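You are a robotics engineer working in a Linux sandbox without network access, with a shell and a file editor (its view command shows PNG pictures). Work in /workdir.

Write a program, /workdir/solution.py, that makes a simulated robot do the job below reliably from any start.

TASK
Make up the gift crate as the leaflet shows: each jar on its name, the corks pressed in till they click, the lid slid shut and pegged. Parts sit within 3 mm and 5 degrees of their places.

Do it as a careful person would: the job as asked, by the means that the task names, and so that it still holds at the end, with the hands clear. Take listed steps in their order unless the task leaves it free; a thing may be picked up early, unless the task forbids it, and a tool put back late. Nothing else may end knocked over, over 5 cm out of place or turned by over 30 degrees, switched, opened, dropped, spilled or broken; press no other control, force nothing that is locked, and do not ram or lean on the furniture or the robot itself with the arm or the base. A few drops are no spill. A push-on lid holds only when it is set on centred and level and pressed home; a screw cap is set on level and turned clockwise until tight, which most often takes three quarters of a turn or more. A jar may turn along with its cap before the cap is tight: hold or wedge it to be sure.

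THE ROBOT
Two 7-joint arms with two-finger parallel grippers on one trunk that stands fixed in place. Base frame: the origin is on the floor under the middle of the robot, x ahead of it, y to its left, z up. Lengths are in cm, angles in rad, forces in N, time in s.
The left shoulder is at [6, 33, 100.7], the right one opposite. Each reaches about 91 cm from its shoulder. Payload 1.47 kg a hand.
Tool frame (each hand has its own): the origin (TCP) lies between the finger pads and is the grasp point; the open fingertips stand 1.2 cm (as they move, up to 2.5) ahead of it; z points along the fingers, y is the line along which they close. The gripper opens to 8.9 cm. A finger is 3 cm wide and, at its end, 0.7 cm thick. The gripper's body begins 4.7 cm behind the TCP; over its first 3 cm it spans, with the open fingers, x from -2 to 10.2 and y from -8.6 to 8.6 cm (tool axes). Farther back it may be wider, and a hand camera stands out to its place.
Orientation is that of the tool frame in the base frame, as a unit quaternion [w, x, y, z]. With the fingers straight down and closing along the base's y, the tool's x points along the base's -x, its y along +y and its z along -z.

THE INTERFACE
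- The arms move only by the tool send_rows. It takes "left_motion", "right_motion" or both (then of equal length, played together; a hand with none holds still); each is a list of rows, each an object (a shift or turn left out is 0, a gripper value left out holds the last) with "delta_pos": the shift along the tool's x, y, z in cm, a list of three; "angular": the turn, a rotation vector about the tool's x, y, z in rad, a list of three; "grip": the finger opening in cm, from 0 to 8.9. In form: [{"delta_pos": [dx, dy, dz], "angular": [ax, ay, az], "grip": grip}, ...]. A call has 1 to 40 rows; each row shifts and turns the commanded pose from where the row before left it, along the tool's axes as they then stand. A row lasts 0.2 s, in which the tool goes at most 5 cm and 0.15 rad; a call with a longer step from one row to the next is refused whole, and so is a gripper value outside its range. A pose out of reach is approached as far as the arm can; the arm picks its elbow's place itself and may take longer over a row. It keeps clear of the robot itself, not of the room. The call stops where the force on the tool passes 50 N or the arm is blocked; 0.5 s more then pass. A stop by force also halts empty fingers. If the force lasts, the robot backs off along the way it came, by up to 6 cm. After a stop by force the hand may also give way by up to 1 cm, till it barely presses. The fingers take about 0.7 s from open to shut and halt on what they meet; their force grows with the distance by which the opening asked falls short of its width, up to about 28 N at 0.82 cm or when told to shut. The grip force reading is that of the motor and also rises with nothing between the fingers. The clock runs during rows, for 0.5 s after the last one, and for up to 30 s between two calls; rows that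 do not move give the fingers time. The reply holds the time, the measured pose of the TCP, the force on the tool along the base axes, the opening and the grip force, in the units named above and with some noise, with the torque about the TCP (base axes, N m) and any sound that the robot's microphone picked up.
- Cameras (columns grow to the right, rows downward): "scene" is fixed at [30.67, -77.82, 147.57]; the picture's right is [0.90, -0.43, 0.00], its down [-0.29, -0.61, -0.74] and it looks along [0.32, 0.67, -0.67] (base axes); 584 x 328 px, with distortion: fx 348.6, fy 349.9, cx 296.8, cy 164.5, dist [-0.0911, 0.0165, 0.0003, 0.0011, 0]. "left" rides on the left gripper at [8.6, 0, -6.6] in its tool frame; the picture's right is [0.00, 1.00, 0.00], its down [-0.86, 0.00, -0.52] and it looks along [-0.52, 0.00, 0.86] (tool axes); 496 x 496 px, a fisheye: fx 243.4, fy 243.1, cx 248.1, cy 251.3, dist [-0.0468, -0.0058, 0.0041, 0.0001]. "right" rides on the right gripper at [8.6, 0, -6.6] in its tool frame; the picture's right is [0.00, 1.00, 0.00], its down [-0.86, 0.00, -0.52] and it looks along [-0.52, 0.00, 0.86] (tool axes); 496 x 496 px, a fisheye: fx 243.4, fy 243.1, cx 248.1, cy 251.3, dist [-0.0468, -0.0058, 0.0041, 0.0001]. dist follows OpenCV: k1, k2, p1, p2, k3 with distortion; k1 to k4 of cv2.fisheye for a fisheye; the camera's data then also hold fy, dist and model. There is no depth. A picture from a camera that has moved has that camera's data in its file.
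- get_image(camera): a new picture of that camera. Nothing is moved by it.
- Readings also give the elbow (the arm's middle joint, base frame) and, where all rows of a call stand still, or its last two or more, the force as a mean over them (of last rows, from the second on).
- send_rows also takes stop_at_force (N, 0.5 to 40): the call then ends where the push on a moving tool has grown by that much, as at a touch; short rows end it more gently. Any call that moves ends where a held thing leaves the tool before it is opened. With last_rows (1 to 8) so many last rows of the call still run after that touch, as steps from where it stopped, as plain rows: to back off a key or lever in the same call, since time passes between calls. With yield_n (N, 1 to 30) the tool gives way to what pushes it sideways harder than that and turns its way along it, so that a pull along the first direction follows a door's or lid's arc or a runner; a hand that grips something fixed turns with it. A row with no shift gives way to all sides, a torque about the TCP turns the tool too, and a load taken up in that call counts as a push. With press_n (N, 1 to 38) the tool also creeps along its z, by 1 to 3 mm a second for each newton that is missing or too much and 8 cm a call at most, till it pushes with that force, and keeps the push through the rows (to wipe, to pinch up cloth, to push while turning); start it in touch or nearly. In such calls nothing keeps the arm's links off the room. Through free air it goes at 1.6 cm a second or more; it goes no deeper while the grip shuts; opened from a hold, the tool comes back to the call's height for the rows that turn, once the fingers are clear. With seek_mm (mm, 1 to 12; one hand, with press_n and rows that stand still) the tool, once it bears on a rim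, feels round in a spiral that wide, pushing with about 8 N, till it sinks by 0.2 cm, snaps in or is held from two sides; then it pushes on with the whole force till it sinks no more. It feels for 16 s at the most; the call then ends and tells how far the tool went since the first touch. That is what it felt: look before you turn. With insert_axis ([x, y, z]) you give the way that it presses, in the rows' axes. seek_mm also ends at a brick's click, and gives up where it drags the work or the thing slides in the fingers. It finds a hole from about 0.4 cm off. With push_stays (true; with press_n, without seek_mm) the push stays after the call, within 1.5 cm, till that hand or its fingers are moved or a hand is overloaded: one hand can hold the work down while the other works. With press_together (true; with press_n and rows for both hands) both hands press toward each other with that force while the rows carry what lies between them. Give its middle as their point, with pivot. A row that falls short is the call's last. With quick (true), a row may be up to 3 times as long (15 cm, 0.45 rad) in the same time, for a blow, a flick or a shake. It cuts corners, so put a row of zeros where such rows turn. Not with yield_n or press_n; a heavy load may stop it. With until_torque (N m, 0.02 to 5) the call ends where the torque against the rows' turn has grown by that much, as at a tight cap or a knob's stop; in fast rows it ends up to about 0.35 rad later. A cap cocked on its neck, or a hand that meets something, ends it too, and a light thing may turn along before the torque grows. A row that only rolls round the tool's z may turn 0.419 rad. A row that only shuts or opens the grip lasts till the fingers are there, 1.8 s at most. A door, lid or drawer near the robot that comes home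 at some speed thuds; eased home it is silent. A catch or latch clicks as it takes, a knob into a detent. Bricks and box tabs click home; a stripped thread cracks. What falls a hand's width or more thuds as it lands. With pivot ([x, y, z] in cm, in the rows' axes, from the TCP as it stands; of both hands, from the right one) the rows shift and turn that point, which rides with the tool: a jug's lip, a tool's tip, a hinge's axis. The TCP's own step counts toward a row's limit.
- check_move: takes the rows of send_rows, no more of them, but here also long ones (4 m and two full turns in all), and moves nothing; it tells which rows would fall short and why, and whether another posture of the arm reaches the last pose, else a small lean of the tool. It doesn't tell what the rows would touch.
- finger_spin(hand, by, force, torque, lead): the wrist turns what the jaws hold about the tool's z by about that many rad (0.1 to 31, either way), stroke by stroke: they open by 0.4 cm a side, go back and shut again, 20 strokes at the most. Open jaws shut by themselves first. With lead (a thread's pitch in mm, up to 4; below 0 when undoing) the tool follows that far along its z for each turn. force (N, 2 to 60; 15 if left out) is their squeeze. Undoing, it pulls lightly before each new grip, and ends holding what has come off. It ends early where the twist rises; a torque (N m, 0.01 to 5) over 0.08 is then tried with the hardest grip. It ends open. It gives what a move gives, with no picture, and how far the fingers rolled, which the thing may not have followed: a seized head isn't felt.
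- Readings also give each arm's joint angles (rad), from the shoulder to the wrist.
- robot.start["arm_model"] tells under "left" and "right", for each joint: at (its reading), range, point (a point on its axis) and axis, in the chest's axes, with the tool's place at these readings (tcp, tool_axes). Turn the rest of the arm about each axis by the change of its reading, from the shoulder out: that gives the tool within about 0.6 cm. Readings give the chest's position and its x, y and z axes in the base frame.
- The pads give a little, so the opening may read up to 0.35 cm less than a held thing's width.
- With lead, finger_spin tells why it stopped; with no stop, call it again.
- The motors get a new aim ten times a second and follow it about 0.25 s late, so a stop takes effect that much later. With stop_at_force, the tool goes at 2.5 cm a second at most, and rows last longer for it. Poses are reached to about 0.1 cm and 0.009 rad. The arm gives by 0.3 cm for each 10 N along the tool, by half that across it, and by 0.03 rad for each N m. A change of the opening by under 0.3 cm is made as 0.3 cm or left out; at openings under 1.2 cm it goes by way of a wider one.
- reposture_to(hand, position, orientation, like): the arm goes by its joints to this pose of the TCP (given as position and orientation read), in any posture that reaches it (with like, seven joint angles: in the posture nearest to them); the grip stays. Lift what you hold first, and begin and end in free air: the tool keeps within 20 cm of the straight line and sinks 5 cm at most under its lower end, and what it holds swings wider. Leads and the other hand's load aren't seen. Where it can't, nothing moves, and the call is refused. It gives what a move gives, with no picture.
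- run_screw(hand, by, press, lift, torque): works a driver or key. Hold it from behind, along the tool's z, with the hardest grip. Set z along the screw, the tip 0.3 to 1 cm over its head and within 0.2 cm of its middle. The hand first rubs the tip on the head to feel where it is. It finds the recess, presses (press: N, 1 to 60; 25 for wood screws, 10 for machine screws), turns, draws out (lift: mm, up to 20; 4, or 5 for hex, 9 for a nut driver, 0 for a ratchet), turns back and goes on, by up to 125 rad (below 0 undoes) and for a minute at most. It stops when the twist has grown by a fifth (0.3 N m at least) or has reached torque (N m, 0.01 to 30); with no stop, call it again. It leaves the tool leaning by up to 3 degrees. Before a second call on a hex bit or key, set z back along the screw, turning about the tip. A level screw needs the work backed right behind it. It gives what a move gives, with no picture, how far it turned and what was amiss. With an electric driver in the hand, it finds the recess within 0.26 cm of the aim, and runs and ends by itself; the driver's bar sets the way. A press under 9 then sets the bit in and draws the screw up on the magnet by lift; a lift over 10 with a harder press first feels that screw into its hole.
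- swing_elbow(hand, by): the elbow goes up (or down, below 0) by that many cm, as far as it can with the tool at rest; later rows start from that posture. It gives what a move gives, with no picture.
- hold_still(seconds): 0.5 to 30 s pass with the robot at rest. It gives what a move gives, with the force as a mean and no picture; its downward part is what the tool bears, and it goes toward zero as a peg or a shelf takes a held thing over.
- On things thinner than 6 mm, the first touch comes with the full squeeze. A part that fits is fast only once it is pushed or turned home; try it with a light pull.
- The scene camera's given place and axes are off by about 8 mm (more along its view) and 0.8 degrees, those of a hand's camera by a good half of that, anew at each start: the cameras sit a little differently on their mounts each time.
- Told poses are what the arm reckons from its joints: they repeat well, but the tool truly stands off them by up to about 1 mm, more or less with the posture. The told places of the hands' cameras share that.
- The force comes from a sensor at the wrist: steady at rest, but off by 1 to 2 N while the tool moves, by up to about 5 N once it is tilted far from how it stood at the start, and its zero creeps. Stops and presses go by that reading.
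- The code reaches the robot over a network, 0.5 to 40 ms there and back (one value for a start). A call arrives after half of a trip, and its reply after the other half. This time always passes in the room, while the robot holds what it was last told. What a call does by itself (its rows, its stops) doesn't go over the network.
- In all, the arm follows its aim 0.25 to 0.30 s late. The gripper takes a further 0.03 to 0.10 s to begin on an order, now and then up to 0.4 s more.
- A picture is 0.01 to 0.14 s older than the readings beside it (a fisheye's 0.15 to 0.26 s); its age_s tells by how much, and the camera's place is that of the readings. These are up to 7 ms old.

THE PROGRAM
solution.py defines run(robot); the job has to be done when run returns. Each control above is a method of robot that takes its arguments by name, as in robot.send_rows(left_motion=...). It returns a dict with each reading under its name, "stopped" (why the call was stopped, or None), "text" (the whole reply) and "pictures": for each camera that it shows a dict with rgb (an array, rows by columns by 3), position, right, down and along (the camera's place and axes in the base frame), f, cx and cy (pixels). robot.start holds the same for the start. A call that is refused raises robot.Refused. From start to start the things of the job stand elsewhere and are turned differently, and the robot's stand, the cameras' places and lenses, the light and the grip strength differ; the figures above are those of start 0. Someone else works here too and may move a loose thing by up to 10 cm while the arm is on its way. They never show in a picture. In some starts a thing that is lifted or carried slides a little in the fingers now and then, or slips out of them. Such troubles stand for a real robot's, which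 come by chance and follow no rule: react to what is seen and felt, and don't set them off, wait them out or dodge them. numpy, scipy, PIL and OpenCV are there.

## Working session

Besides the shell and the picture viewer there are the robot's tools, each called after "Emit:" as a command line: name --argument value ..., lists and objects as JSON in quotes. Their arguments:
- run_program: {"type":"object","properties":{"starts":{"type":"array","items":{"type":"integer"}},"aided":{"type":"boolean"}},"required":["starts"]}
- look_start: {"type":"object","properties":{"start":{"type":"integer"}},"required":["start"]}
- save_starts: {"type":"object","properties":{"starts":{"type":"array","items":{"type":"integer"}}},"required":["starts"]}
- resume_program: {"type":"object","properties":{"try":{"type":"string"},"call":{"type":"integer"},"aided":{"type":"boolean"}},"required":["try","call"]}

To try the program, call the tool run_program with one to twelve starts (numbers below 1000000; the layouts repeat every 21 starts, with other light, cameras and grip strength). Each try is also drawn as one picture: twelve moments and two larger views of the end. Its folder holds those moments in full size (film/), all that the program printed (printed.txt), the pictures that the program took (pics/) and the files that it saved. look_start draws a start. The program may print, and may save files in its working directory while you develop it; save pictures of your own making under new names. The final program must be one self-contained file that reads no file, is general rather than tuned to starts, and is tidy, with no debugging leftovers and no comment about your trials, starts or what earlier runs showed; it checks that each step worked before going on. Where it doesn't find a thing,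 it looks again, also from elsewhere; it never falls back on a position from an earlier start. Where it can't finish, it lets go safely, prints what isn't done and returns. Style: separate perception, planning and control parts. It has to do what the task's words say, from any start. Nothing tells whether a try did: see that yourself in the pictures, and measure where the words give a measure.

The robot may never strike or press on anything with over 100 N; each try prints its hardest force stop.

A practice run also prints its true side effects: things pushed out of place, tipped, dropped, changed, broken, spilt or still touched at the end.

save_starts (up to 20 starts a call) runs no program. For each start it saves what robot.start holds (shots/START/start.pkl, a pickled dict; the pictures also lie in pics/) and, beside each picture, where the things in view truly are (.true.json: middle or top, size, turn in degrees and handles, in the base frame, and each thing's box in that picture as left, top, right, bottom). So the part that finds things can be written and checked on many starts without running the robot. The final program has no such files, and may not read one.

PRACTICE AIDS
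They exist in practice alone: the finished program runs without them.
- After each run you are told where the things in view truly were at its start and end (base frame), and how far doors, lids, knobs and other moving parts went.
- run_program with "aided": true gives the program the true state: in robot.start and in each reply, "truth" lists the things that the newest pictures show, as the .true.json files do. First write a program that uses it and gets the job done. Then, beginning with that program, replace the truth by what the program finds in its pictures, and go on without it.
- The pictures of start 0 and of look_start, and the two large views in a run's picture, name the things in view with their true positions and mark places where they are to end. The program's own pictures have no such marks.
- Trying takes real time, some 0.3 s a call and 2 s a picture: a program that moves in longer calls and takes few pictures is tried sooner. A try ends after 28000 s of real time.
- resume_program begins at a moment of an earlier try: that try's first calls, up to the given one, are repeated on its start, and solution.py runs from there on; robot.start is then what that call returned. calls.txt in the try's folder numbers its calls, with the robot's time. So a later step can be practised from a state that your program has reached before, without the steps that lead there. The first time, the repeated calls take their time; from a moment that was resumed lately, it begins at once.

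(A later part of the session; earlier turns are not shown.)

```bash
cd /workdir && cat src/50_control.py src/60_job.py
```

```text
# ======================================================================================
# Control
# ======================================================================================

class Mishap(Exception):
    """A try at a step went wrong; the step may be tried again."""


class Hand:
    """Moves one arm and keeps its latest readings."""

    def __init__(self, robot, side, scene):
        self.robot, self.side, self.scene = robot, side, scene
        self.reply = robot.start
        self.mount_error = np.zeros(6)
        self.height_error = 0.0
        self.hold = None         # the frame of what it carries, in the tool frame
        self.aimed = self.pose   # the commanded pose, which the next rows go on from

    def reading(self, name):
        return self.reply[f"{self.side}_{name}"]

    @property
    def pose(self):
        w, x, y, z = self.reading("orientation")
        return Frame(self.reading("position"), Rotation.from_quat([x, y, z, w]).as_matrix()).raised(-self.height_error)

    @property
    def opening(self):
        return max(0.0, float(self.reading("grip_width")))

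    @property
    def force(self):
        return np.array(self.reading("wrist_force"), float)

    def send(self, rows, goal=None, **options):
        """Plays the rows, which lead to the goal if one is given; tells whether they ran to their end."""
        for first in range(0, len(rows), 40):
            self.reply = self.robot.send_rows(**{f"{self.side}_motion": rows[first:first + 40]}, **options)
            if self.reply["stopped"]:
                break
        arrived = goal and not self.reply["stopped"] and np.linalg.norm(goal.p - self.pose.p) < 0.3
        self.aimed = pose_between(goal, self.pose, 0.25, self.side) if arrived else self.pose
        if self.hold:
            self.scene.held.set(self.pose @ self.hold)
        return not self.reply["stopped"]

    def rows_through(self, poses, pace, turn_pace=0.135):
        """Rows from the present pose through the given ones, easing in and out of each leg."""
        rows, here = [], self.aimed
        for goal in poses:
            start, span = here, pose_numbers(goal, self.side) - pose_numbers(here, self.side)
            length = max(np.linalg.norm(span[:3]) / pace, np.linalg.norm(span[3:]) / turn_pace)
            count = int(np.ceil(length)) + (2 if length > 1 else 0) or 1
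            weights = np.minimum(1.0, np.minimum(np.arange(count) + 1, count - np.arange(count)) / 2.5)
            for share in np.cumsum(weights) / weights.sum():
                there = pose_between(start, goal, share, self.side)
                step = here.inverse() @ there
                rows.append({"delta_pos": step.p.tolist(), "angular": turn_vector(step.R).tolist()})
                here = there
        return rows

    def move(self, *poses, pace=4.0, grip=None):
        rows = self.rows_through(poses, pace) + [{}, {}]
        if grip is not None:
            rows[0]["grip"] = float(grip)
        if not self.send(rows, poses[-1]):
            raise Mishap(f"the {self.side} arm was stopped: {self.reply['stopped']}")

    def travel(self, goal, grip=None):
        """Goes to a pose over everything that stands in the way."""
        points = hand_points(self.opening, self.opening if grip is None else grip)
        if self.hold:
            points = np.vstack([points, self.hold(self.scene.held.shape.underside)])
        *lift, goal = route(self.scene, self.side, self.pose, goal, points)
        if grip is not None and lift and self.opening < grip:
            self.move(lift.pop(0))
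        self.move(*lift, goal, pace=2.5 if self.hold else 4.0, grip=grip)
        if np.linalg.norm(self.pose.p - goal.p) > 0.6:
            self.reposture(goal)

    def creep(self, goal, force=5.0, pace=0.3, turn_pace=0.04):
        """Goes slowly till it is there or touches something; tells whether it got there."""
        if self.send(self.rows_through([goal], pace, turn_pace) + [{}], goal, stop_at_force=force):
            return True
        if self.hold and self.opening < self.scene.held.shape.grip_width - 0.5:
            raise Mishap(f"the {self.scene.held.name} slipped out")
        return False

    def press(self, force, seconds=2.0, **options):
        """Pushes straight down with a force; starts in touch or nearly."""
        down = (-self.pose.R[2]).tolist()
        self.send([{} for _ in range(int(seconds / 0.2))], press_n=force, insert_axis=down, **options)

    def grip(self, opening):
        self.send([{"grip": float(opening)}, {}], self.aimed)

    def reposture(self, pose):
        """Goes to a pose with the elbow up and the shoulder well inside its range."""
        sign = 1 if self.side == "right" else -1
        ahead = bearing(self.side, pose.p)
        like = [sign * ahead, 0.4, 0.0, 1.8, 0.0, 0.9, sign * wrap(ahead - tool_angles(pose.R)[0])]
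        x, y, z, w = Rotation.from_matrix(pose.R).as_quat()
        self.reply = self.robot.reposture_to(hand=self.side, position=pose.p.tolist(),
                                             orientation=[w, x, y, z], like=like)
        self.aimed = self.pose

    def look(self, pose=None, grip=None):
        if pose:
            self.travel(pose, grip)
        picture = self.robot.get_image(camera=self.side)["pictures"][self.side]
        return View(picture, self.pose.p, self.opening, self.mount_error)

    def look_at(self, point, height=22.0, yaw=None, back=0.0):
        return self.look(viewpoint(self.scene, self.side, point, height, yaw, back), None if self.hold else WIDE_OPEN)
# ======================================================================================
# The job
# ======================================================================================

LOOKOUTS = [("right", 70, -5), ("right", 57, -6), ("right", 58, -32), ("right", 76, -36), ("right", 58, -46),
            ("left", 58, 18), ("left", 74, 20), ("left", 62, 34), ("left", 80, 34), ("left", 84, 8)]
SET_DOWN_OFFSETS = list(product(np.arange(-0.5, 0.6, 0.25), repeat=2))
JAR_TOLERANCE = 0.15
JAR_DEPTHS, CORK_DEPTHS, PEG_DEPTHS = (1.4, 1.1, 0.9, 0.7), (1.0, 0.8, 0.6), (1.3, 1.0)


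class Job:
    def __init__(self, robot):
        self.scene = Scene()
        self.hands = {side: Hand(robot, side, self.scene) for side in SIDES}
        self.views = {}
        self.base = None     # what things are being put into: the crate, and at the end its lid

    # ---- finding things ----

    def use(self, side):
        """The hand on one side, with the other one out of its way."""
        for other in self.hands.values():
            if other.side != side and np.linalg.norm(other.pose.p - PARKED[other.side].p) > 2:
                other.travel(PARKED[other.side])
        return self.hands[side]

    def nearer(self, point):
        return self.use("left" if point[1] > 4 else "right")

    def find(self, shape, near, count=1, yaw=0.0, without=None):
        """Frames of things of a shape, looked for from one lookout after another, the nearest first."""
        yaws = (0.0,) if shape.round else yaw + np.radians(np.arange(-45, 46, 2.5))
        lookouts = sorted(LOOKOUTS, key=lambda lookout: np.hypot(*(np.array(lookout[1:]) - near[:2])))
        for turned_by, (side, x, y) in product((None, 0.7), lookouts):
            key, point = (turned_by, side, x, y), np.array([x, y, self.scene.table])
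            if key not in self.views:
                self.views[key] = self.use(side).look_at(point, 27.0 if shape.radius > 13 else 24.0, turned_by)
            for frame in self.scene.spot(self.views[key], shape, point, 17.0, yaws, count, without):
                yield frame
                count -= 1
            if not count:
                return
        raise Mishap(f"a {shape.colour} part is nowhere to be seen")

    def locate(self, thing, hand=None):
        """Looks at a thing from above, and searches for it if it is no longer there."""
        hand = self.use(hand.side) if hand else self.nearer(thing.frame.p)
        view = hand.look_at(thing.frame.p, 22.0)
        if not self.scene.track(view, thing):
            self.views = {}
            thing.set(next(self.find(thing.shape, thing.frame.p, 1, thing.frame.yaw, thing)))
        return view

    def calibrate(self, hand):
        """Finds how the camera sits on the hand, and how high the hand truly is over the table."""
        scene, crate = self.scene, self.scene.crate
        yaws, views, frames = np.radians(np.arange(-140, -39, 3)), [], []
        for k in range(6):
            view = hand.look(calibration_poses(hand.side, crate.frame.p + UP)[k - 1]) if k else hand.look_at(crate.frame.p, 28.0)
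            for _, frame in search(view, CRATE, scene.table, crate.frame.p, 12.0 if k else 20.0, yaws):
                fit = fit_floating(view, frame)
                if fit.share > 0.75 and fit.count > 150:
                    views, frames = views + [view], frames + [fit.frame]
                    crate.set(Frame.upright(*fit.frame.p[:2], scene.table, fit.frame.yaw))
        if len(views) < 5:
            raise Mishap("the crate is in too few views")
        _, frame, share = calibrate(views, frames)
        if share < 0.7:
            raise Mishap("the crate moved between the views")
        axes = next(axes for axes in (tool_axes(frame.yaw + np.pi / 2, lean) for lean in LEANS)
                    if within_reach(hand.side, tool_at(frame((0, -6.8, RIM)), axes, 0.0).p, axes, 3.0))
        corner = axes[:, 0] * 1.5 if axes[2, 0] > 0.01 else 0.0
        touch = tool_at(frame((0.0, -6.8, RIM)) + corner, axes, 0.0)
        hand.travel(touch.raised(2.0), grip=0.0)
        missed = not hand.creep(touch.raised(0.5)) or hand.creep(touch.raised(-0.6), 3.0, 0.08)
        table = frame.p[2] + hand.pose.p[2] - touch.p[2]
        hand.move(touch.raised(3.0))
        if missed:
            raise Mishap("the crate's rim is not where it was seen")
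        hand.mount_error, frame, share = calibrate(views, [frame] * len(views), table)
        hand.height_error += table - self.scene.table
        hand.aimed = hand.pose
        crate.set(Frame.upright(*frame.p[:2], self.scene.table, frame.yaw))

    def survey(self):
        scene = self.scene
        for hand in self.hands.values():
            hand.reposture(PARKED[hand.side])
        self.base = scene.crate = scene.add("crate", CRATE, Frame.upright(70.0, 0.0, scene.table, -np.pi / 2))
        for side in SIDES[::-1]:
            self.persist(self.calibrate, self.use(side))
        self.views = {}
        for height, yaw in ((30.0, 0.0), (34.0, -0.4), (26.0, 0.4)):
            foot = find_leaflet(self.use("left").look_at(scene.crate.frame.p, height, yaw, 1.0), scene.table)
            if foot:
                scene.fixtures += [solid.placed(foot) for solid in leaflet_solids()]
                break
        for name in CELLS:
            for frame in self.find(JARS[name], (76 if name in BACK_ROW else 70, 24)):
                scene.add(f"{name} jar", JARS[name], frame)
        for name, shape, near, count, yaw in (("cork", CORK, (58, 22), 4, 0.0), ("lid", LID, (76, -36), 1, -np.pi / 2),
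                                              ("long divider", LONG_DIVIDER, (57, -6), 1, -np.pi / 2),
                                              ("short divider", SHORT_DIVIDER, (58, -32), 3, 0.0),
                                              ("peg", PEG, (58, -46), 2, 0.0)):
            for frame in self.find(shape, near, count, yaw):
                scene.add(name, shape, frame)
        for divider in scene.of(LONG_DIVIDER, SHORT_DIVIDER):
            scene.fixtures += [solid.placed(divider.frame)
                               for solid in stand_solids(9.6 if divider.shape is LONG_DIVIDER else 4.2)]
        a, b = (peg.frame.p for peg in scene.of(PEG))
        scene.fixtures.append(PEG_BLOCK.placed(Frame((a + b) / 2, turn_z(heading(b - a)))))

    # ---- taking and leaving ----

    def take(self, hand, thing, grip, opening, depth):
        """Takes a thing with the tool at `grip` in its frame, after a last look from just above it."""
        if not self.scene.track(hand.look((thing.frame @ grip).raised(depth + 2.5), opening), thing):
            raise Mishap(f"the {thing.name} is no longer where it was")
        pose = thing.frame @ grip
        hand.move(pose.raised(depth + 1.0), pace=1.0)
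        if not hand.creep(pose, 6.0):
            raise Mishap(f"the fingers met something on their way to the {thing.name}")
        hand.grip(0.0)
        if abs(hand.opening - thing.shape.grip_width) > 0.3:
            hand.grip(opening)
            raise Mishap(f"the fingers did not close on the {thing.name}")
        hand.hold = hand.pose.inverse() @ thing.frame
        hand.hold.p[1] = grip.inverse().p[1]
        self.scene.held = thing

    def leave(self, hand, slack=RELEASE_SLACK, carrier=None, rise=3.0):
        thing, hand.hold, self.scene.held = self.scene.held, None, None
        thing.set(thing.frame, carrier)
        hand.grip(hand.opening + slack)
        hand.move(hand.pose.raised(rise), pace=1.0)

    def aim(self, hand, place):
        """The tool's pose that has what it holds at a place in the crate."""
        return self.base.frame @ place @ hand.hold.inverse()

    def hover(self, hand, place):
        """Brings what the hand holds over a place in the crate, following the crate if it has moved."""
        for _ in range(3):
            view = hand.look(self.aim(hand, place))
            self.check_hold(hand, view)
            if self.scene.track(view, self.base):
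                return
            self.locate(self.scene.crate, hand)
        raise Mishap("the crate can't be made out")

    def check_hold(self, hand, view):
        pass

    # ---- the steps ----

    def bring_crate_near(self):
        crate = self.scene.crate
        plan = plan_drag(self.scene)
        if plan:
            hand = self.use(plan.side)
            self.take(hand, crate, plan.grip, plan.opening, 1.2)
            goal = plan.journey[-1] @ hand.hold.inverse()
            hand.creep(goal, 15.0, 0.5, 0.02)
            self.leave(hand, 1.2)
            self.locate(crate, hand)

    def fit_divider(self, divider, seat):
        scene = self.scene
        self.locate(divider)
        plan = plan_divider(scene, divider, seat)
        if not plan:
            raise Mishap(f"no way to fit the {divider.name}")
        above, askew, square, down = (scene.crate.frame.inverse() @ frame for frame in plan.journey)
        hand = self.use(plan.side)
        self.take(hand, divider, plan.grip, plan.opening, 1.8)
        hand.move(hand.pose.raised(2.5), pace=0.8)
        self.hover(hand, above)
        hand.move(self.aim(hand, above), pace=1.0)
        if not (hand.creep(self.aim(hand, askew), 5.0, 0.4) and hand.creep(self.aim(hand, square), 10.0)):
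            raise Mishap(f"the {divider.name} caught on its way in")
        scene.track(hand.look(), scene.crate)
        hand.move(self.aim(hand, square), pace=1.0)
        hand.creep(self.aim(hand, down.raised(0.4)), 8.0, 0.25)
        hand.creep(self.aim(hand, down.raised(-0.25)), 6.0, 0.1)
        if hand.pose.p[2] > self.aim(hand, down).p[2] + 0.3:
            raise Mishap(f"the {divider.name} did not go down its guides")
        self.leave(hand, 1.3, scene.crate)
        divider.local = down

    def plan_move(self, thing, foot, depths, offsets, max_drop):
        """Plans for a round thing's way to a foot, straight or by way of a spot where hands change over."""
        scene = self.scene
        source = source_berth(scene, thing, thing.frame)
        target = Berth(scene, thing, foot, thing.shape.width + RELEASE_SLACK, (0.25, 0.12), offsets, max_drop)
        direct = plan_transfer(source, target, depths)
        if direct and direct.cost < 3.0:
            return direct, None
        for spot in free_spots(scene, thing, np.array([57.0, 0.0, scene.table]))[:12:3]:
            relay = source_berth(scene, thing, Frame(spot))
            first, second = plan_transfer(source, relay, depths), plan_transfer(relay, target, depths)
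            if direct and second and second.cost > direct.cost - 1.2:
                break
            if first and second:
                return first, spot
        if not direct:
            raise Mishap(f"no way to bring the {thing.name} to its place")
        return direct, None

    def take_round(self, thing, plan):
        """Takes an upright round thing; gives the turn about its axis that it is to be set down with."""
        hand = self.use(plan.side)
        thing.set(Frame(thing.frame.p), thing.carrier)
        self.take(hand, thing, round_grasp(thing.shape, np.zeros(3), plan, plan.take.yaw), plan.opening, plan.depth)
        hand.move(hand.pose.raised(1.5), pace=0.8)
        return hand, turn_z(plan.put.yaw - plan.take.yaw)

    def fetch(self, thing, foot, clear, depths, offsets=((0.0, 0.0),), max_drop=0.0):
        """Takes a round thing and holds it over a foot in the crate; gives the hand and where to let go."""
        scene = self.scene
        for _ in range(3):
            if not thing.packed:
                self.locate(thing)
            plan, spot = self.plan_move(thing, self.base.frame @ Frame(foot), depths, offsets, max_drop)
            hand, spin = self.take_round(thing, plan)
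            if spot is None:
                axes = self.base.frame.R.T
                place = Frame(foot + axes @ plan.put.offset + UP * plan.put.drop, axes @ spin)
                self.hover(hand, place.raised(clear))
                return hand, place
            pose = Frame(spot, spin) @ hand.hold.inverse()
            self.check_hold(hand, hand.look(pose.raised(2.0)))
            hand.creep(pose.raised(0.4))
            hand.creep(pose.raised(-0.4), 3.0, 0.1)
            self.leave(hand, GRASP_SLACK)
            thing.set(Frame(spot))
        raise Mishap(f"the {thing.name} could not be brought over")

    def pack_jar(self, jar, foot):
        hand, place = self.fetch(jar, foot, RIM + 0.8 - FLOOR, JAR_DEPTHS, SET_DOWN_OFFSETS, 0.45)
        hand.move(self.aim(hand, place.raised(RIM + 0.4 - FLOOR)), pace=1.0)
        if not hand.creep(self.aim(hand, place.raised(1.2)), 5.0, 0.5):
            raise Mishap(f"the {jar.name} caught on its way in")
        hand.move(self.aim(hand, place.raised(1.0)), pace=1.0)
        hand.creep(self.aim(hand, place.raised(-0.1 if place.p[2] < FLOOR + 0.1 else 0.0)), 3.0, 0.12)
        self.leave(hand, carrier=self.scene.crate, rise=4.0)
        jar.local = Frame((*place.p[:2], FLOOR))
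        self.centre_jar(jar, foot, hand)

    def measure_jar(self, jar, hand):
        scene = self.scene
        view = hand.look_at(jar.frame.p, 20.0)
        top = next((cork for cork in scene.of(CORK) if np.linalg.norm((cork.frame.p - jar.frame.p)[:2]) < 1.5), jar)
        if not (scene.track(view, scene.crate) and scene.track(view, top, 1.1)):
            raise Mishap(f"the {jar.name} is not seen in its cell")
        jar.local = Frame((*top.local.p[:2], FLOOR))

    def centre_jar(self, jar, foot, hand):
        """Nudges a jar to the middle of its cell, adding to each push what the one before fell short by."""
        further = 0.1
        self.measure_jar(jar, hand)
        for _ in range(4):
            goal, before = self.scene.crate.frame(foot), jar.local.p
            plan = np.linalg.norm((before - foot)[:2]) > JAR_TOLERANCE and plan_nudge(self.scene, jar, goal, further)
            if not plan:
                break
            if plan.side != hand.side:
                hand = self.use(plan.side)
                self.measure_jar(jar, hand)
                continue
            hand.travel(plan.start.raised(3.5), grip=0.0)
            if hand.creep(plan.start, 4.0):
                hand.creep(plan.end, 8.0, 0.08)
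                hand.move(plan.start, pace=0.3)
            hand.move(hand.pose.raised(3.5), pace=1.5)
            self.measure_jar(jar, hand)
            further = np.clip(further + (foot - jar.local.p) @ unit(foot - before), -0.1, 0.45)
        print("jar", jar.name, (jar.local.p - foot)[:2], file=LOG)

    def cork_jar(self, cork, jar):
        scene = self.scene
        mouth = jar.local.p + UP * OPEN_HEIGHT
        hand, place = self.fetch(cork, mouth - UP * 0.6, 3.8, CORK_DEPTHS, list(product((-0.15, 0.0, 0.15), repeat=2)))
        hand.move(self.aim(hand, place.raised(1.1)), pace=1.0)
        hand.creep(self.aim(hand, place.raised(-0.4)), 6.0, 0.1)
        self.leave(hand, carrier=scene.crate)
        top = cork.frame.p + UP * CORK_HEIGHT
        plan = plan_press(scene, top, cork)
        hand = self.use(plan.side)
        hand.travel(plan.pose.raised(2.0), grip=0.0)
        hand.creep(plan.pose.raised(-0.9), 4.0, 0.15)
        hand.press(30.0, 3.0)
        hand.move(hand.pose.raised(3.0), pace=1.0)
        cork.local = Frame(mouth - UP * CORK_PLUG)

    def shut_lid(self, lid):
        scene = self.scene
        self.locate(lid)
        plan = plan_lid(scene, lid)
        hand = self.use(plan.side)
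        self.take(hand, lid, plan.grip, plan.opening, 1.4)
        hand.move(hand.pose.raised(2.0), pace=0.6)
        before = LID_SHUT.shifted((LID_TRAVEL + 2.0, 0.0, 0.5))
        hand.travel(self.aim(hand, before))
        watcher = self.hands["left"]
        for _ in range(3):
            view = watcher.look_at(scene.crate.frame((12.0, 0.0, SILL)), 16.0, -np.pi / 4)
            scene.track(view, scene.crate)
            fit = Fit([view], LID, lid.frame, [(0, 1.0), (1, 1.0), (2, 0.5), (4, 0.05), (5, 0.03)], scene.solids(),
                      (16, 8, 4, 2), lid.frame @ Frame((BAR_X, 0, 0)))
            hand.hold = hand.pose.inverse() @ fit.frame
            hand.move(self.aim(hand, before), pace=1.0)
        hand.creep(self.aim(hand, LID_SHUT.shifted((LID_TRAVEL - 1.3, 0.0, 0.3))), 5.0, 0.2)
        hand.creep(self.aim(hand, LID_SHUT.shifted((LID_TRAVEL - 1.3, 0.0, -0.05))), 5.0, 0.1)
        watcher.look()
        hand.creep(self.aim(hand, LID_SHUT.shifted((LID_TRAVEL - 5.0, 0.0, 0.0))), 6.0, 0.2)
        watcher.look()
        self.use(hand.side)
        hand.creep(self.aim(hand, LID_SHUT.shifted((1.0, 0.0, 0.0))), 10.0, 0.5)
        hand.creep(self.aim(hand, LID_SHUT.shifted((-0.3, 0.0, 0.0))), 8.0, 0.1)
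        self.leave(hand, 1.2, scene.crate)
        lid.local = LID_SHUT
        scene.track(self.locate(scene.crate, hand), lid)
        self.base = lid

    def set_peg(self, peg, hole):
        hand, place = self.fetch(peg, np.array([BAR_X, hole[1], BAR_TOP - PEG_SHANK]), PEG_SHANK + 1.2, PEG_DEPTHS)
        hand.move(self.aim(hand, place.raised(PEG_SHANK + 0.4)), pace=1.0)
        hand.creep(self.aim(hand, place.raised(-0.2)), 5.0, 0.15)
        hand.press(12.0, 1.0)
        self.leave(hand, 0.8, self.scene.crate)

    def persist(self, step, *arguments, tries=3):
        for _ in range(tries - 1):
            try:
                return step(*arguments)
            except Mishap as mishap:
                print(f"Trying again: {mishap}.")
                if self.scene.held:
                    raise
        return step(*arguments)

    def run(self):
        scene = self.scene
        self.survey()
        self.persist(self.bring_crate_near)
        self.persist(self.fit_divider, scene.of(LONG_DIVIDER)[0], Frame((0, 0, FLOOR)))
        for divider, x in zip(scene.of(SHORT_DIVIDER), (-PITCH, 0.0, PITCH)):
            self.persist(self.fit_divider, divider, Frame.upright(x, 0, FLOOR, np.pi / 2))
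        self.persist(self.bring_crate_near)
        for name, foot in CELLS.items():
            self.persist(self.pack_jar, scene.of(JARS[name])[0], foot)
        for cork, name in zip(scene.of(CORK), FRONT_ROW):
            self.persist(self.cork_jar, cork, scene.of(JARS[name])[0])
        for name, foot in CELLS.items():
            self.persist(self.centre_jar, scene.of(JARS[name])[0], foot, self.nearer(scene.crate.frame(foot) + (0, 4, 0)))
        self.persist(self.shut_lid, scene.of(LID)[0])
        for peg, hole in zip(scene.of(PEG), HOLES):
            self.persist(self.set_peg, peg, hole)
        for side in SIDES:
            self.use(side)


def run(robot):
    Job(robot).run()
```

View /workdir/start0/pics/000_scene.png

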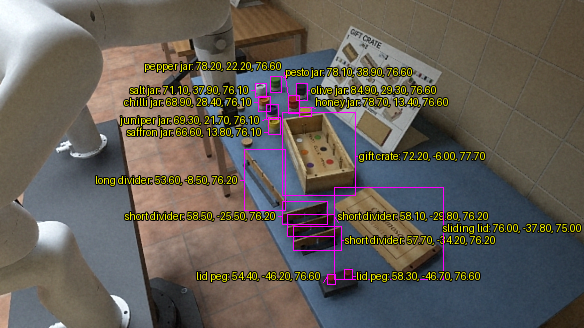

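```bash
cd /workdir && cat dev/b.sh dev/log.py dev/lib.py dev/l.sh dev/ed.py dev/pv.py; ls dev runs runs/015_start5 | head -100; df -h /workdir | tail -1
```

```text
#!/bin/bash
cd /workdir; cat src/*.py $(for a in "$@"; do echo dev/$a.py; done) > solution.py; python3 -m py_compile solution.py
# dev wrappers: log every call, keep every picture
import pickle,time,inspect,traceback
np.set_printoptions(precision=2,suppress=True,linewidth=170)
LOG=open('log.txt','w'); PICS=open('data.pkl','wb'); NP=[0]; TRUTH=[None]; NCALL=[0]
def log(*a): print(*a,file=LOG,flush=True)
_print=print
def print(*a,**k):
    _print(*a,**k)
    if 'file' not in k: log('PRINT',*a)
def where():
    return '>'.join([f'{f.function}:{f.lineno}' if f.function not in('send','persist','run','wrapped') else '' for f in inspect.stack(0)[2:7] if f.function not in('send','persist','run','wrapped','<module>')][::-1])
def things(o):
    t=o.get('truth'); return None if t is None else (t if isinstance(t,list) else t['things'])
class Spy:
    def __init__(s,r): s.r=r; s.start=r.start; s.Refused=r.Refused; s.job=None
    def get_image(s,camera):
        o=s.r.get_image(camera=camera); NCALL[0]+=1; h=s.job.hands[camera]; sc=s.job.scene
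        pic=dict(o['pictures'][camera]); pic['rgb']=cv2.imencode('.png',np.ascontiguousarray(pic['rgb']))[1]
        pickle.dump(dict(n=NP[0],side=camera,pic=pic,p=h.pose.p,opening=h.opening,err=h.mount_error,truth=things(o),where=where(),
            hold=None if not h.hold else (sc.held.name,h.hold.p,h.hold.R),things=[(t.name,t.frame.p,t.frame.R,t.packed) for t in sc.things]),PICS); PICS.flush()
        x=''
        if things(o):
            TRUTH[0]=things(o)
            if h.hold:
                c=sc.held.frame([0,0,np.mean([0,sc.held.shape.heights[1]])])
                T=[t for t in things(o) if sc.held.name in t['name']]
                if T: t=min(T,key=lambda t:np.linalg.norm(t['centre']-c)); x=f"held {sc.held.name} off {(t['centre']-c)@turn_z(h.pose.yaw)} tilt {t.get('tilt')}"
        log(f'#{NCALL[0]} PIC {NP[0]} {camera[0]} {where()}',x); NP[0]+=1
        return o
    def __getattr__(s,n):
        def f(**k):
            o=getattr(s.r,n)(**k); NCALL[0]+=1
            side=k.get('hand') or ('left' if 'left_motion' in k else 'right')
            w,x,y,z=o[side+'_orientation']; a=np.degrees(tool_angles(Rotation.from_quat([x,y,z,w]).as_matrix()))
            extra=' '.join(l for l in o['text'].split('\n') if any(q in l.lower() for q in('sound','click','thud','heard','seek','felt','sank','short of')))
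            log(f"#{NCALL[0]} {o['time_s']:.0f}s {side[0]} {where()} p{np.array(o[side+'_position'])} a{np.round(a)} F{np.array(o[side+'_wrist_force'])} w{o[side+'_grip_width']} g{o[side+'_grasp_force']}",o['stopped'] or '',extra)
            return o
        return f
def wrap_fn(name,show):
    fn=globals()[name]
    def wrapped(*a,**k):
        t=time.process_time(); r=fn(*a,**k); log('  ',name,show(r,*a),'%.1fs'%(time.process_time()-t)); return r
    globals()[name]=wrapped
def dg(x): return int(round(np.degrees(x)))
wrap_fn('plan_transfer',lambda o,*a:o and '%s c%.1f ln%d s%+.1f d%.1f y%d>%d off%s dr%.2f'%(o.side,o.cost,dg(o.lean),o.shift,o.depth,dg(o.take.yaw),dg(o.put.yaw),o.put.offset[:2],o.put.drop))
wrap_fn('plan_rigid',lambda o,*a:o and f'{o.side} c{o.cost:.1f} {o.grip.p} {np.degrees(tool_angles(o.grip.R))} to {o.journey[-1].p}')
wrap_fn('plan_nudge',lambda o,*a:o and f'{o.side} c{o.cost:.1f} {np.degrees(tool_angles(o.axes))} {o.end.p-o.start.p}')
wrap_fn('calibrate',lambda r,*a:f'{r[0][:3]} {np.degrees(r[0][3:])} {r[1].p} sh{r[2]:.2f} {a[2:]}')
_Fit=Fit
class Fit(_Fit):
    def __init__(s,views,shape,frame,*a,**k):
        _Fit.__init__(s,views,shape,frame,*a,**k); x=''
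        if TRUTH[0] and shape is not CORK:
            c=s.frame([0.4 if shape is CRATE else 0,0,shape.heights[1]/2]); t=min(TRUTH[0],key=lambda t:np.linalg.norm(t['centre']-c)); x=f"{t['name']} err {(c-t['centre'])[:2]}"
        log(f'   fit {shape.colour}{shape.radius:.0f} {s.frame.p} y{np.degrees(s.frame.yaw):.1f} moved {s.frame.p-frame.p} n{s.count} sh{s.share:.2f} dbt{s.doubt.max():.2f}',x)
def run(robot):
    spy=Spy(robot); job=spy.job=Job(spy)
    try: job.run()
    except Exception as e:
        log(traceback.format_exc())
        try:
            for s in SIDES: spy.get_image(s)
        except Exception: pass
        print('FAILED',repr(e),traceback.extract_tb(e.__traceback__)[-1].name,'call',NCALL[0])
    print('cpu %.0f pics %d'%(time.process_time(),NP[0]))
import glob,pickle,time,sys
for _f in sorted(glob.glob('/workdir/src/*.py')): exec(compile(open(_f).read(),_f,'exec'))
np.set_printoptions(precision=3,suppress=True,linewidth=170)
def mkview(d,err=np.zeros(6)): return View(d['pic'],d['read'][d['side']+'_position'],d['read'][d['side']+'_grip_width'],err)
def truth(d,name):
    T=d['truth'] if isinstance(d['truth'],list) else d['truth']['things']
    return [t for t in T if t['name']==name]
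def draw(view,items,scale=2,blockers=(),mask=False,crop=None):
    im=cv2.resize(np.clip(view.rgb*1.3,0,255).astype(np.uint8),None,fx=scale,fy=scale,interpolation=cv2.INTER_CUBIC)
    pts=[]
    for shape,frame in items:
        m=Matches(view,shape,frame,2,blockers); ok=m.agreeing(frame); uv=(view.project(frame(m.points))+0.5)*scale-0.5; pts.append(uv)
        for p,o in zip(uv,ok): cv2.circle(im,tuple(np.round(p*8).astype(int)),8,(0,255,0) if o else (255,0,255),-1,cv2.LINE_AA,3)
    if mask:
        for s in gripper_solids(view.opening):
            c=s.placed(view.tool).corners()
            for i in range(8):
                for j in (1,2,4):
                    if not i&j: cv2.polylines(im,[np.round((view.project(line(c[i],c[i|j],0.5))+.5)*scale).astype(np.int32)],False,(0,255,255),1)
    if crop is not None:
        c=np.round((view.project(crop[0])+.5)*scale).astype(int); r=crop[1]
        im=np.pad(im,((r,r),(r,r),(0,0)))[max(c[1],0):max(c[1],0)+2*r,max(c[0],0):max(c[0],0)+2*r]
    return im
def sheet(f,ims,cols):
    H=max(i.shape[0] for i in ims);W=max(i.shape[1] for i in ims)
    ims=[np.pad(i,((0,H-i.shape[0]),(0,W-i.shape[1]),(0,0))) for i in ims]
    while len(ims)%cols: ims.append(ims[0]*0)
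    cv2.imwrite(f,np.ascontiguousarray(np.vstack([np.hstack(ims[j:j+cols]) for j in range(0,len(ims),cols)])[...,::-1]))
def load(run):
    if not run.startswith('runs/'): run=sorted(glob.glob(f'runs/*{run}'))[-1]
    out=[]
    with open(run+'/data.pkl','rb') as f:
        while True:
            try: out.append(pickle.load(f))
            except EOFError: return out
def V(d):
    pic=dict(d['pic']); pic['rgb']=cv2.imdecode(pic['rgb'],1); return View(pic,d['p'],d['opening'],d['err'])
def shape_of(n): return {'crate':CRATE,'cork':CORK,'lid':LID,'long divider':LONG_DIVIDER,'short divider':SHORT_DIVIDER,'peg':PEG}.get(n) or JARS[n.split()[0]]
def S(d):
    sc=Scene()
    for n,p,R,packed in d['things']:
        t=sc.add(n,shape_of(n),Frame(p,R))
        if n=='crate': sc.crate=t
        if packed: t.set(Frame(p,R),sc.crate)
    if d['hold']: sc.held=min([t for t in sc.things if t.name==d['hold'][0]],key=lambda t:np.linalg.norm(t.frame.p-d['p']))
    return sc
def raw(v,scale=1): return cv2.resize(np.clip(v.rgb*1.2,0,255).astype(np.uint8),None,fx=scale,fy=scale,interpolation=cv2.INTER_CUBIC)
#!/bin/bash
# l.sh run from to : log lines between call numbers, shortened
f=$(ls -d runs/*$1 | tail -1)/log.txt
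awk -v a=$2 -v b=$3 '/^#[0-9]+ /{n=substr($1,2)+0} n>=a&&n<=b' $f | sed -E 's/_run_code:88>//; s/>(move|creep|grip|press|look|travel):[0-9]+/>\1/g; s/ +/ /g; s/\[ /[/g; s/ \]/]/g; s/([a-z_]+):[0-9]+>([a-z_]+:[0-9]+>)/\1>\2/g' | cut -c1-${4:-190}
import re
def sub(f,a,b,n=1):
    f='/workdir/src/'+f if '/' not in f else f
    s=open(f).read(); assert a in s,(f,a); open(f,'w').write(s.replace(a,b) if n==0 else s.replace(a,b,n))
def cut(f,a,b,new):
    """replace from marker a up to (not including) marker b"""
    f='/workdir/src/'+f if '/' not in f else f
    s=open(f).read(); i=s.index(a); j=len(s) if b is None else s.index(b,i+1); open(f,'w').write(s[:i]+new+s[j:])
# pv.py run scale cols n1 n2 ... : show logged pictures
exec(open('/workdir/dev/lib.py').read())
D=load(sys.argv[1]); ims=[]
for n in sys.argv[4:]:
    im=raw(V(D[int(n)]),float(sys.argv[2])); cv2.putText(im,n,(5,20),0,0.7,(255,255,0),2); ims.append(im)
sheet('v/a.png',ims,int(sys.argv[3]))
dev:
b.sh
ba.py
base.py
cal0.pkl
cals.pkl
cam.py
collect.py
common.py
e1.py
e2.py
ed.py
l.sh
lib.py
log.py
m1.py
m2.py
pv.py
show.py
t.py
t_cal.py
t_det.py
t_ov.py
t_plan.py
topng.py

runs:
002_start1
003_start0
004_start0
005_start0
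006_start1
007_start10
007_start12
007_start16
007_start18
007_start3
007_start4
007_start5
007_start6
007_start7
007_start8
008_start1
008_start4
009_start1
009_start7
010_start1
011_start1
012_start9
013_start9
014_start1
014_start4
014_start9
015_start0
015_start2
015_start3
015_start4
015_start5
015_start6
015_start7
015_start8

runs/015_start5:
calls.txt
data.pkl
film
film.png
log.txt
pics
printed.txt
solution.py
/dev/vda        252G  2.6G   79G   4% /
```

```bash
cd /workdir && dev/l.sh 015_start5 75 175 200
```

```text
#75 144s r fit_divider:1415>move p[71.45 -3.98 87.05] a[75. 10. 0.] F[-0.1 -0.1 0.] w0.28 g25.9 
#76 147s r fit_divider:1416>creep p[71.46 -3.97 83.46] a[75. 10. 0.] F[-0.1 -0.1 0.] w0.28 g24.9 
#77 150s r fit_divider:1416>creep p[71.57 -3.97 83.55] a[92. 10. 0.] F[0.1 0. -0.3] w0.28 g24.5 
#78 PIC 26 r fit_divider:1418>look held long divider off [0.02 0.04 -0.01] tilt 1
 fit wood16 [71.56 -3.52 73.97] y-87.9 moved [0.02 0. 0.] n281 sh0.97 dbt0.01 gift crate err [0.01 -0.03]
#79 151s r fit_divider:1419>move p[71.67 -4.01 83.42] a[92. 10. 0.] F[-0.1 -0.1 0.] w0.28 g25.2 
#80 155s r fit_divider:1420>creep p[71.6 -3.97 79.47] a[92. 10. 0.] F[0.1 0. 0.1] w0.28 g25.0 
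#81 158s r fit_divider:1421>creep p[71.64 -3.92 79.14] a[92. 10. 0.] F[-1.6 -0.7 4.7] w0.28 g25.1 
#82 159s r fit_divider>leave:1371>grip p[71.61 -3.93 79.14] a[92. 10. 0.] F[-0.1 -0.2 0.3] w1.6 g0.0 
#83 161s r fit_divider>leave:1372>move p[71.6 -3.94 81.99] a[92. 10. 0.] F[-0.2 -0.2 0.1] w1.6 g0.1 
#84 163s r look_at:1236>look>travel>move p[71.53 -4. 85.32] a[92. 10. 0.] F[-0.2 -0.2 0.2] w1.6 g0.0 
#85 166s r look_at:1236>look>travel>move p[49.89 -29.9 88.22] a[2. 10. -0.] F[-0.2 0.1 0.1] w8.88 g0.1 
#86 PIC 27 r fit_divider>locate:1285>look_at:1236>look 
 fit wood6 [57.27 -29.74 74.4] y4.1 moved [-0.06 -0.02 0.] n62 sh1.00 dbt0.06 short divider err [-0.03 0.06]
 plan_rigid right c0.4 [-3.21 0. 4.37] [0. 5. 0.] to [71.33 2.87 74.59] 0.0s
#87 168s r take:1354>look>travel>move p[54.03 -29.94 83.02] a[4. 5. 0.] F[-0.4 0. 0.2] w1.96 g0.0 
#88 PIC 28 r fit_divider>take:1354>look 
 fit wood6 [57.25 -29.72 74.4] y4.0 moved [-0.02 0.01 0.] n58 sh1.00 dbt0.05 short divider err [-0.05 0.08]
#89 170s r fit_divider>take:1357>move p[53.95 -29.93 81.55] a[4. 5. 0.] F[-0.2 0.1 0.6] w1.96 g0.2 
#90 173s r fit_divider>take:1358>creep p[54.06 -29.93 78.76] a[4. 5. 0.] F[-0.3 0.1 0.5] w1.96 g0.0 
#91 174s r fit_divider>take:1360>grip p[54.06 -29.94 78.76] a[4. 5. 0.] F[-0.3 0. 0.5] w0.28 g25.2 
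#92 176s r fit_divider:1413>move p[54.01 -29.96 81.17] a[4. 5. 0.] F[-0.2 -0.1 0.2] w0.28 g24.8 
#93 182s r hover:1381>look>travel>move p[68.52 1.26 86.97] a[30. 5. 1.] F[-0.3 -0.2 0.2] w0.28 g24.5 
#94 PIC 29 r fit_divider>hover:1381>look held short divider off [0.03 -0. -0.] tilt 1
 fit wood16 [71.54 -3.5 73.97] y-87.7 moved [-0.02 0.03 0.] n428 sh0.94 dbt0.01 gift crate err [-0.01 -0.01]
#95 183s r fit_divider:1415>move p[68.52 1.26 86.97] a[30. 5. 1.] F[-0.2 -0.1 0.3] w0.28 g24.8 
#96 186s r fit_divider:1416>creep p[68.46 1.29 83.26] a[30. 5. 1.] F[0. -0.2 0.3] w0.28 g24.8 
#97 190s r fit_divider:1416>creep p[68.1 2.76 83.26] a[2. 5. 0.] F[0. 0. 0.2] w0.28 g25.5 
#98 PIC 30 r fit_divider:1418>look held short divider off [0.01 -0.02 0.01] tilt 0
 fit wood16 [71.55 -3.48 73.97] y-87.7 moved [0.01 0.02 0.] n335 sh0.99 dbt0.01 gift crate err [-0.01 0.01]
#99 191s r fit_divider:1419>move p[68.1 2.75 83.28] a[2. 5. 0.] F[-0.1 -0.1 0.3] w0.28 g25.1 
#100 196s r fit_divider:1420>creep p[68.06 2.76 79.32] a[2. 5. 0.] F[-0.1 -0.2 0.4] w0.28 g25.5 
#101 198s r fit_divider:1421>creep p[68.18 2.79 78.96] a[2. 5. 0.] F[-1.4 -1.1 3.2] w0.28 g25.4 
#102 199s r fit_divider>leave:1371>grip p[68.19 2.77 78.65] a[2. 4. 0.] F[-0.1 -0.3 0.2] w1.6 g0.1 
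#103 201s r fit_divider>leave:1372>move p[68.17 2.77 81.59] a[2. 4. 0.] F[-0.1 -0.1 0.3] w1.6 g0.1 
#104 202s r look_at:1236>look>travel>move p[68.17 2.79 85.33] a[2. 4. 0.] F[-0.1 -0.1 0.2] w1.6 g0.0 
#105 206s r look_at:1236>look>travel>move p[50.14 -34.07 88.4] a[-1. 10. -0.] F[0.1 0.1 0.1] w8.88 g0.1 
#106 PIC 31 r fit_divider>locate:1285>look_at:1236>look 
 fit wood6 [57.55 -34.12 74.4] y4.0 moved [-0.03 0.04 0.] n58 sh1.00 dbt0.06 short divider err [-0.05 -0.02]
 plan_rigid right c0.3 [-3. 0. 4.25] [0. -0. 0.] to [71.56 -3.48 74.57] 0.0s
#107 208s r take:1354>look>travel>move p[54.55 -34.32 82.91] a[4. -0. 0.] F[-0.1 -0.1 0.3] w1.96 g0.0 
#108 PIC 32 r fit_divider>take:1354>look 
 fit wood6 [57.56 -34.16 74.4] y3.9 moved [0.01 -0.05 0.] n61 sh0.98 dbt0.05 short divider err [-0.04 -0.06]
#109 210s r fit_divider>take:1357>move p[54.52 -34.33 81.49] a[4. -0. 0.] F[-0.1 -0.2 0.3] w1.96 g0.1 
#110 213s r fit_divider>take:1358>creep p[54.52 -34.35 78.74] a[4. 0. 0.] F[-0.1 -0.1 0.4] w1.96 g0.0 
#111 214s r fit_divider>take:1360>grip p[54.51 -34.35 78.74] a[4. 0. 0.] F[-0.1 -0.1 0.3] w0.28 g25.3 
#112 216s r fit_divider:1413>move p[54.5 -34.34 81.24] a[4. 0. 0.] F[-0.2 0.1 0.] w0.28 g24.7 
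#113 221s r hover:1381>look>travel>move p[68.97 -4.98 86.82] a[30. -0. 0.] F[-0.3 -0.2 0.2] w0.28 g25.3 
#114 PIC 33 r fit_divider>hover:1381>look held short divider off [0.02 0.02 0.04] tilt 1
 fit wood16 [71.54 -3.51 73.97] y-87.8 moved [-0.01 -0.03 0.] n406 sh0.94 dbt0.01 gift crate err [-0.01 -0.01]
#115 223s r fit_divider:1415>move p[68.91 -5.08 86.81] a[30. -0. 0.] F[-0.4 -0.2 0.2] w0.28 g24.4 
#116 226s r fit_divider:1416>creep p[68.87 -5.05 83.25] a[30. -0. 0.] F[-0.2 0. 0.3] w0.28 g24.8 
#117 229s r fit_divider:1416>creep p[68.44 -3.65 83.28] a[2. -0. 0.] F[0.9 -0.5 0.4] w0.28 g24.9 
#118 PIC 34 r fit_divider:1418>look held short divider off [0.02 0. -0.02] tilt 1
 fit wood16 [71.48 -3.48 73.97] y-87.9 moved [-0.06 0.03 0.] n308 sh0.95 dbt0.01 gift crate err [-0.08 0.01]
#119 231s r fit_divider:1419>move p[68.44 -3.63 83.28] a[2. -0. 0.] F[0.8 -0.5 0.3] w0.28 g24.6 
#120 235s r fit_divider:1420>creep p[68.4 -3.57 79.3] a[2. -0. 1.] F[0. -0.2 0.4] w0.28 g25.1 
#121 238s r fit_divider:1421>creep p[68.46 -3.54 78.94] a[2. -0. 0.] F[0.2 -0.7 3.] w0.28 g25.2 
#122 239s r fit_divider>leave:1371>grip p[68.37 -3.55 78.67] a[2. -0. 0.] F[-0.2 -0.2 0.2] w1.6 g0.0 
#123 241s r fit_divider>leave:1372>move p[68.33 -3.58 81.62] a[2. -0. 0.] F[0. -0.3 0.2] w1.6 g0.0 
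#124 242s r look_at:1236>look>travel>move p[68.29 -3.61 85.28] a[2. -0. 0.] F[0. 0.1 0.1] w1.6 g0.0 
#125 245s r look_at:1236>look>travel>move p[49.49 -25.73 88.54] a[4. 10. 0.] F[-0.1 -0.1 0.1] w8.88 g0.0 
#126 PIC 35 r fit_divider>locate:1285>look_at:1236>look 
 fit wood6 [56.97 -25.33 74.4] y4.0 moved [0.13 0.01 0.] n64 sh1.00 dbt0.07 short divider err [-0.03 0.07]
 plan_rigid right c0.3 [-3. 0. 4.25] [0. -0. 0.] to [71.72 -9.87 74.55] 0.0s
#127 246s r take:1354>look>travel>move p[53.92 -25.47 83.] a[4. 0. 0.] F[0.1 -0.2 0.2] w1.96 g0.0 
#128 PIC 36 r fit_divider>take:1354>look 
 fit wood6 [56.94 -25.35 74.4] y3.9 moved [-0.04 -0.02 0.] n61 sh0.98 dbt0.05 short divider err [-0.06 0.05]
#129 248s r fit_divider>take:1357>move p[53.91 -25.52 81.57] a[4. -0. -0.] F[-0.2 -0.2 0.4] w1.96 g0.1 
#130 251s r fit_divider>take:1358>creep p[53.89 -25.52 78.73] a[4. -0. -0.] F[0.1 -0.2 0.5] w1.96 g0.0 
#131 253s r fit_divider>take:1360>grip p[53.89 -25.52 78.73] a[4. -0. -0.] F[0.1 -0.1 0.4] w0.28 g24.8 
#132 255s r fit_divider:1413>move p[53.87 -25.52 81.24] a[4. -0. -0.] F[-0.1 -0.1 0.1] w0.28 g24.8 
#133 259s r hover:1381>look>travel>move p[69.17 -11.44 86.83] a[30. -1. 0.] F[0. -0.2 0.2] w0.28 g25.4 
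#134 PIC 37 r fit_divider>hover:1381>look held short divider off [0.02 0.03 0.03] tilt 0
 fit wood16 [71.44 -3.49 73.97] y-87.8 moved [-0.04 -0.01 0.] n333 sh0.99 dbt0.01 gift crate err [-0.02 0.]
#135 260s r fit_divider:1415>move p[69.08 -11.38 86.82] a[30. -1. 0.] F[0. -0.2 0.] w0.28 g24.4 
#136 264s r fit_divider:1416>creep p[69.09 -11.43 83.21] a[30. -1. 0.] F[0. -0.3 0.3] w0.28 g24.1 
#137 267s r fit_divider:1416>creep p[68.66 -9.93 83.28] a[2. -0. 0.] F[-0.1 -0.2 0.] w0.28 g24.9 
#138 PIC 38 r fit_divider:1418>look held short divider off [0.01 0.01 -0.03] tilt 0
 fit wood16 [71.42 -3.44 73.97] y-88.0 moved [-0.01 0.04 0.] n287 sh0.98 dbt0.01 gift crate err [-0.03 0.05]
#139 268s r fit_divider:1419>move p[68.66 -9.95 83.27] a[2. -0. 0.] F[0. -0.1 0.1] w0.28 g24.6 
#140 273s r fit_divider:1420>creep p[68.64 -9.97 79.3] a[2. -0. 0.] F[-0.1 -0.1 0.1] w0.28 g25.1 
#141 275s r fit_divider:1421>creep p[68.64 -9.96 78.93] a[2. -0. 0.] F[-1.8 -0.6 5.3] w0.28 g25.6 
#142 277s r fit_divider>leave:1371>grip p[68.61 -9.96 78.93] a[2. -0. 0.] F[0.1 0.1 0.3] w1.6 g0.1 
#143 279s r fit_divider>leave:1372>move p[68.59 -9.97 81.84] a[2. 0. 0.] F[0. 0.1 0.1] w1.6 g0.1 
#144 282s r nearer>use:1261>travel>move p[57.93 -41.94 96.07] a[0. 6. -0.] F[0. 0.2 0.3] w1.6 g0.0 
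#145 285s l look_at:1236>look>travel>move p[79.01 38.3 88.08] a[2. 10. 0.] F[0. -0.2 -0.1] w8.88 g0.1 
#146 PIC 39 l pack_jar>fetch:1459>locate>look_at:1236>look 
 fit pesto2 [86.34 38.52 74.] y0.0 moved [0. -0.02 0.] n50 sh1.00 dbt0.02 pesto jar err [0.04 0.02]
 plan_transfer left c3.1 ln25 s+0.0 d0.9 y0>47 off[-0.48 -0.52] dr0.00 0.2s
 plan_transfer left c0.4 ln25 s-0.4 d1.4 y0>-15 off[0. 0.] dr0.00 0.0s
 plan_transfer right c2.8 ln20 s+0.4 d0.9 y15>47 off[-0.24 -0.26] dr0.00 0.5s
#147 288s l take:1354>look>travel>move p[85.38 38.51 84.05] a[0. 25. -0.] F[-0.1 -0.2 -0.1] w5.6 g0.1 
#148 PIC 40 l pack_jar>fetch:1461>take_round>take:1354>look 
 fit pesto2 [86.34 38.51 74.] y0.0 moved [0.04 0.03 0.] n49 sh0.98 dbt0.02 pesto jar err [0.04 0.01]
#149 290s l fetch>take_round:1450>take:1357>move p[85.36 38.52 82.5] a[0. 25. -0.] F[0.3 0.2 -0.3] w5.6 g0.0 
#150 292s l fetch>take_round:1450>take:1358>creep p[85.3 38.54 80.64] a[0. 25. -0.] F[0.4 0. 0.1] w5.6 g0.0 
#151 293s l fetch>take_round:1450>take:1360>grip p[85.32 38.55 80.71] a[-0. 25. 0.] F[-0.3 -0.4 1.4] w4.12 g27.3 
#152 295s l pack_jar>fetch:1461>take_round:1451>move p[85.29 38.63 82.23] a[-0. 25. 0.] F[0. -0.2 -1.1] w4.12 g27.9 
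#153 301s l hover:1381>look>travel>move p[73.22 4.91 88.89] a[47. 25. 0.] F[-0.2 0. -1.] w4.12 g27.8 
#154 PIC 41 l pack_jar>fetch:1465>hover:1381>look held pesto jar off [-0.05 -0.06 -0.03] tilt 0
 fit wood16 [71.45 -3.43 73.97] y-87.7 moved [0.03 0.01 0.] n164 sh0.94 dbt0.02 gift crate err [-0. 0.06]
#155 302s l pack_jar:1477>move p[73.18 5. 88.46] a[47. 25. 0.] F[0. 0.2 -1.1] w4.12 g27.8 
#156 305s l pack_jar:1478>creep p[73.14 4.93 82.44] a[47. 25. 0.] F[0.1 -0.1 -0.8] w4.12 g28.0 
#157 307s l pack_jar:1480>move p[73.1 4.94 82.25] a[47. 25. 0.] F[0.2 0. -1.2] w4.12 g27.0 
#158 310s l pack_jar:1481>creep p[73.15 4.96 81.32] a[47. 25. 0.] F[0.1 0.3 0.5] w4.12 g27.8 stopped in row 13 (left hand): the force on the tool changed by as much as was asked; the commanded pose no
#159 311s l pack_jar>leave:1371>grip p[73.14 4.96 81.32] a[47. 25. 0.] F[0. 0.2 0.] w4.48 g0.1 
#160 313s l pack_jar>leave:1372>move p[73.18 4.96 85.28] a[47. 25. 0.] F[-0.2 0.2 -0.6] w4.48 g0.1 
#161 316s l look_at:1236>look>travel>move p[66.57 7.11 86.75] a[-11. 10. 0.] F[0. 0. -0.5] w8.83 g0.0 
#162 PIC 42 l pack_jar>centre_jar:1497>measure_jar>look_at:1236>look 
 fit wood16 [71.46 -3.41 73.97] y-87.8 moved [0.01 0.03 0.] n331 sh1.00 dbt0.01 gift crate err [0. 0.09]
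 fit pesto2 [73.81 5.74 74.58] y-87.8 moved [-0.02 0. 0.] n50 sh1.00 dbt0.02 pesto jar err [0.03 0.04]
 plan_nudge left c0.2 [-40.3 10. 0.] [0.74 0.87 0.] 0.0s
#163 319s l pack_jar>centre_jar:1507>travel>move p[72.25 2.21 85.05] a[-40. 10. -0.] F[-0.3 -0.4 -0.4] w0.0 g21.3 
#164 322s l pack_jar>centre_jar:1508>creep p[72.24 2.13 81.54] a[-40. 10. -0.] F[-0.2 0.1 -0.3] w0.0 g20.7 
#165 326s l pack_jar>centre_jar:1509>creep p[72.98 2.89 81.61] a[-40. 10. -0.] F[-0.3 -0.4 -0.2] w0.0 g20.6 
#166 328s l pack_jar>centre_jar:1510>move p[72.22 2.1 81.62] a[-40. 10. -0.] F[0.2 0. -0.3] w0.0 g20.4 
#167 330s l pack_jar>centre_jar:1511>move p[72.19 2.04 85.12] a[-40. 10. -0.] F[-0.3 -0.2 -0.5] w0.0 g21.4 
#168 332s l look_at:1236>look>travel>move p[66.57 7.13 86.69] a[-11. 10. -0.] F[0.2 -0.1 -0.4] w8.88 g0.1 
#169 PIC 43 l pack_jar>centre_jar:1512>measure_jar>look_at:1236>look 
 fit wood16 [71.46 -3.43 73.97] y-87.8 moved [-0. -0.03 0.] n330 sh1.00 dbt0.01 gift crate err [0. 0.06]
 fit pesto2 [73.83 5.72 74.58] y-87.8 moved [-0. -0.02 0.] n50 sh1.00 dbt0.01 pesto jar err [-0.05 0.01]
 plan_nudge left c0.2 [-39.53 10. 0.] [0.94 1.14 0.] 0.0s
#170 335s l pack_jar>centre_jar:1507>travel>move p[72.32 2.13 85.12] a[-40. 10. -0.] F[0. -0.3 -0.3] w0.0 g22.6 
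#171 338s l pack_jar>centre_jar:1508>creep p[72.35 2.05 81.62] a[-40. 10. -0.] F[-0.1 -0.4 -0.4] w0.0 g23.0 
#172 343s l pack_jar>centre_jar:1509>creep p[73.34 3.28 81.55] a[-40. 10. -0.] F[-0.4 -0.6 -0.3] w0.0 g22.8 
#173 346s l pack_jar>centre_jar:1510>move p[72.42 2.1 81.58] a[-40. 10. -0.] F[0.2 -0.3 -0.6] w0.0 g22.9 
#174 348s l pack_jar>centre_jar:1511>move p[72.41 2.12 85.06] a[-40. 10. -0.] F[-0.2 -0.3 -0.9] w0.0 g23.0 
#175 350s l look_at:1236>look>travel>move p[66.65 7.19 86.65] a[-11. 10. -0.] F[-0.1 0. -0.3] w8.88 g0.1 
```

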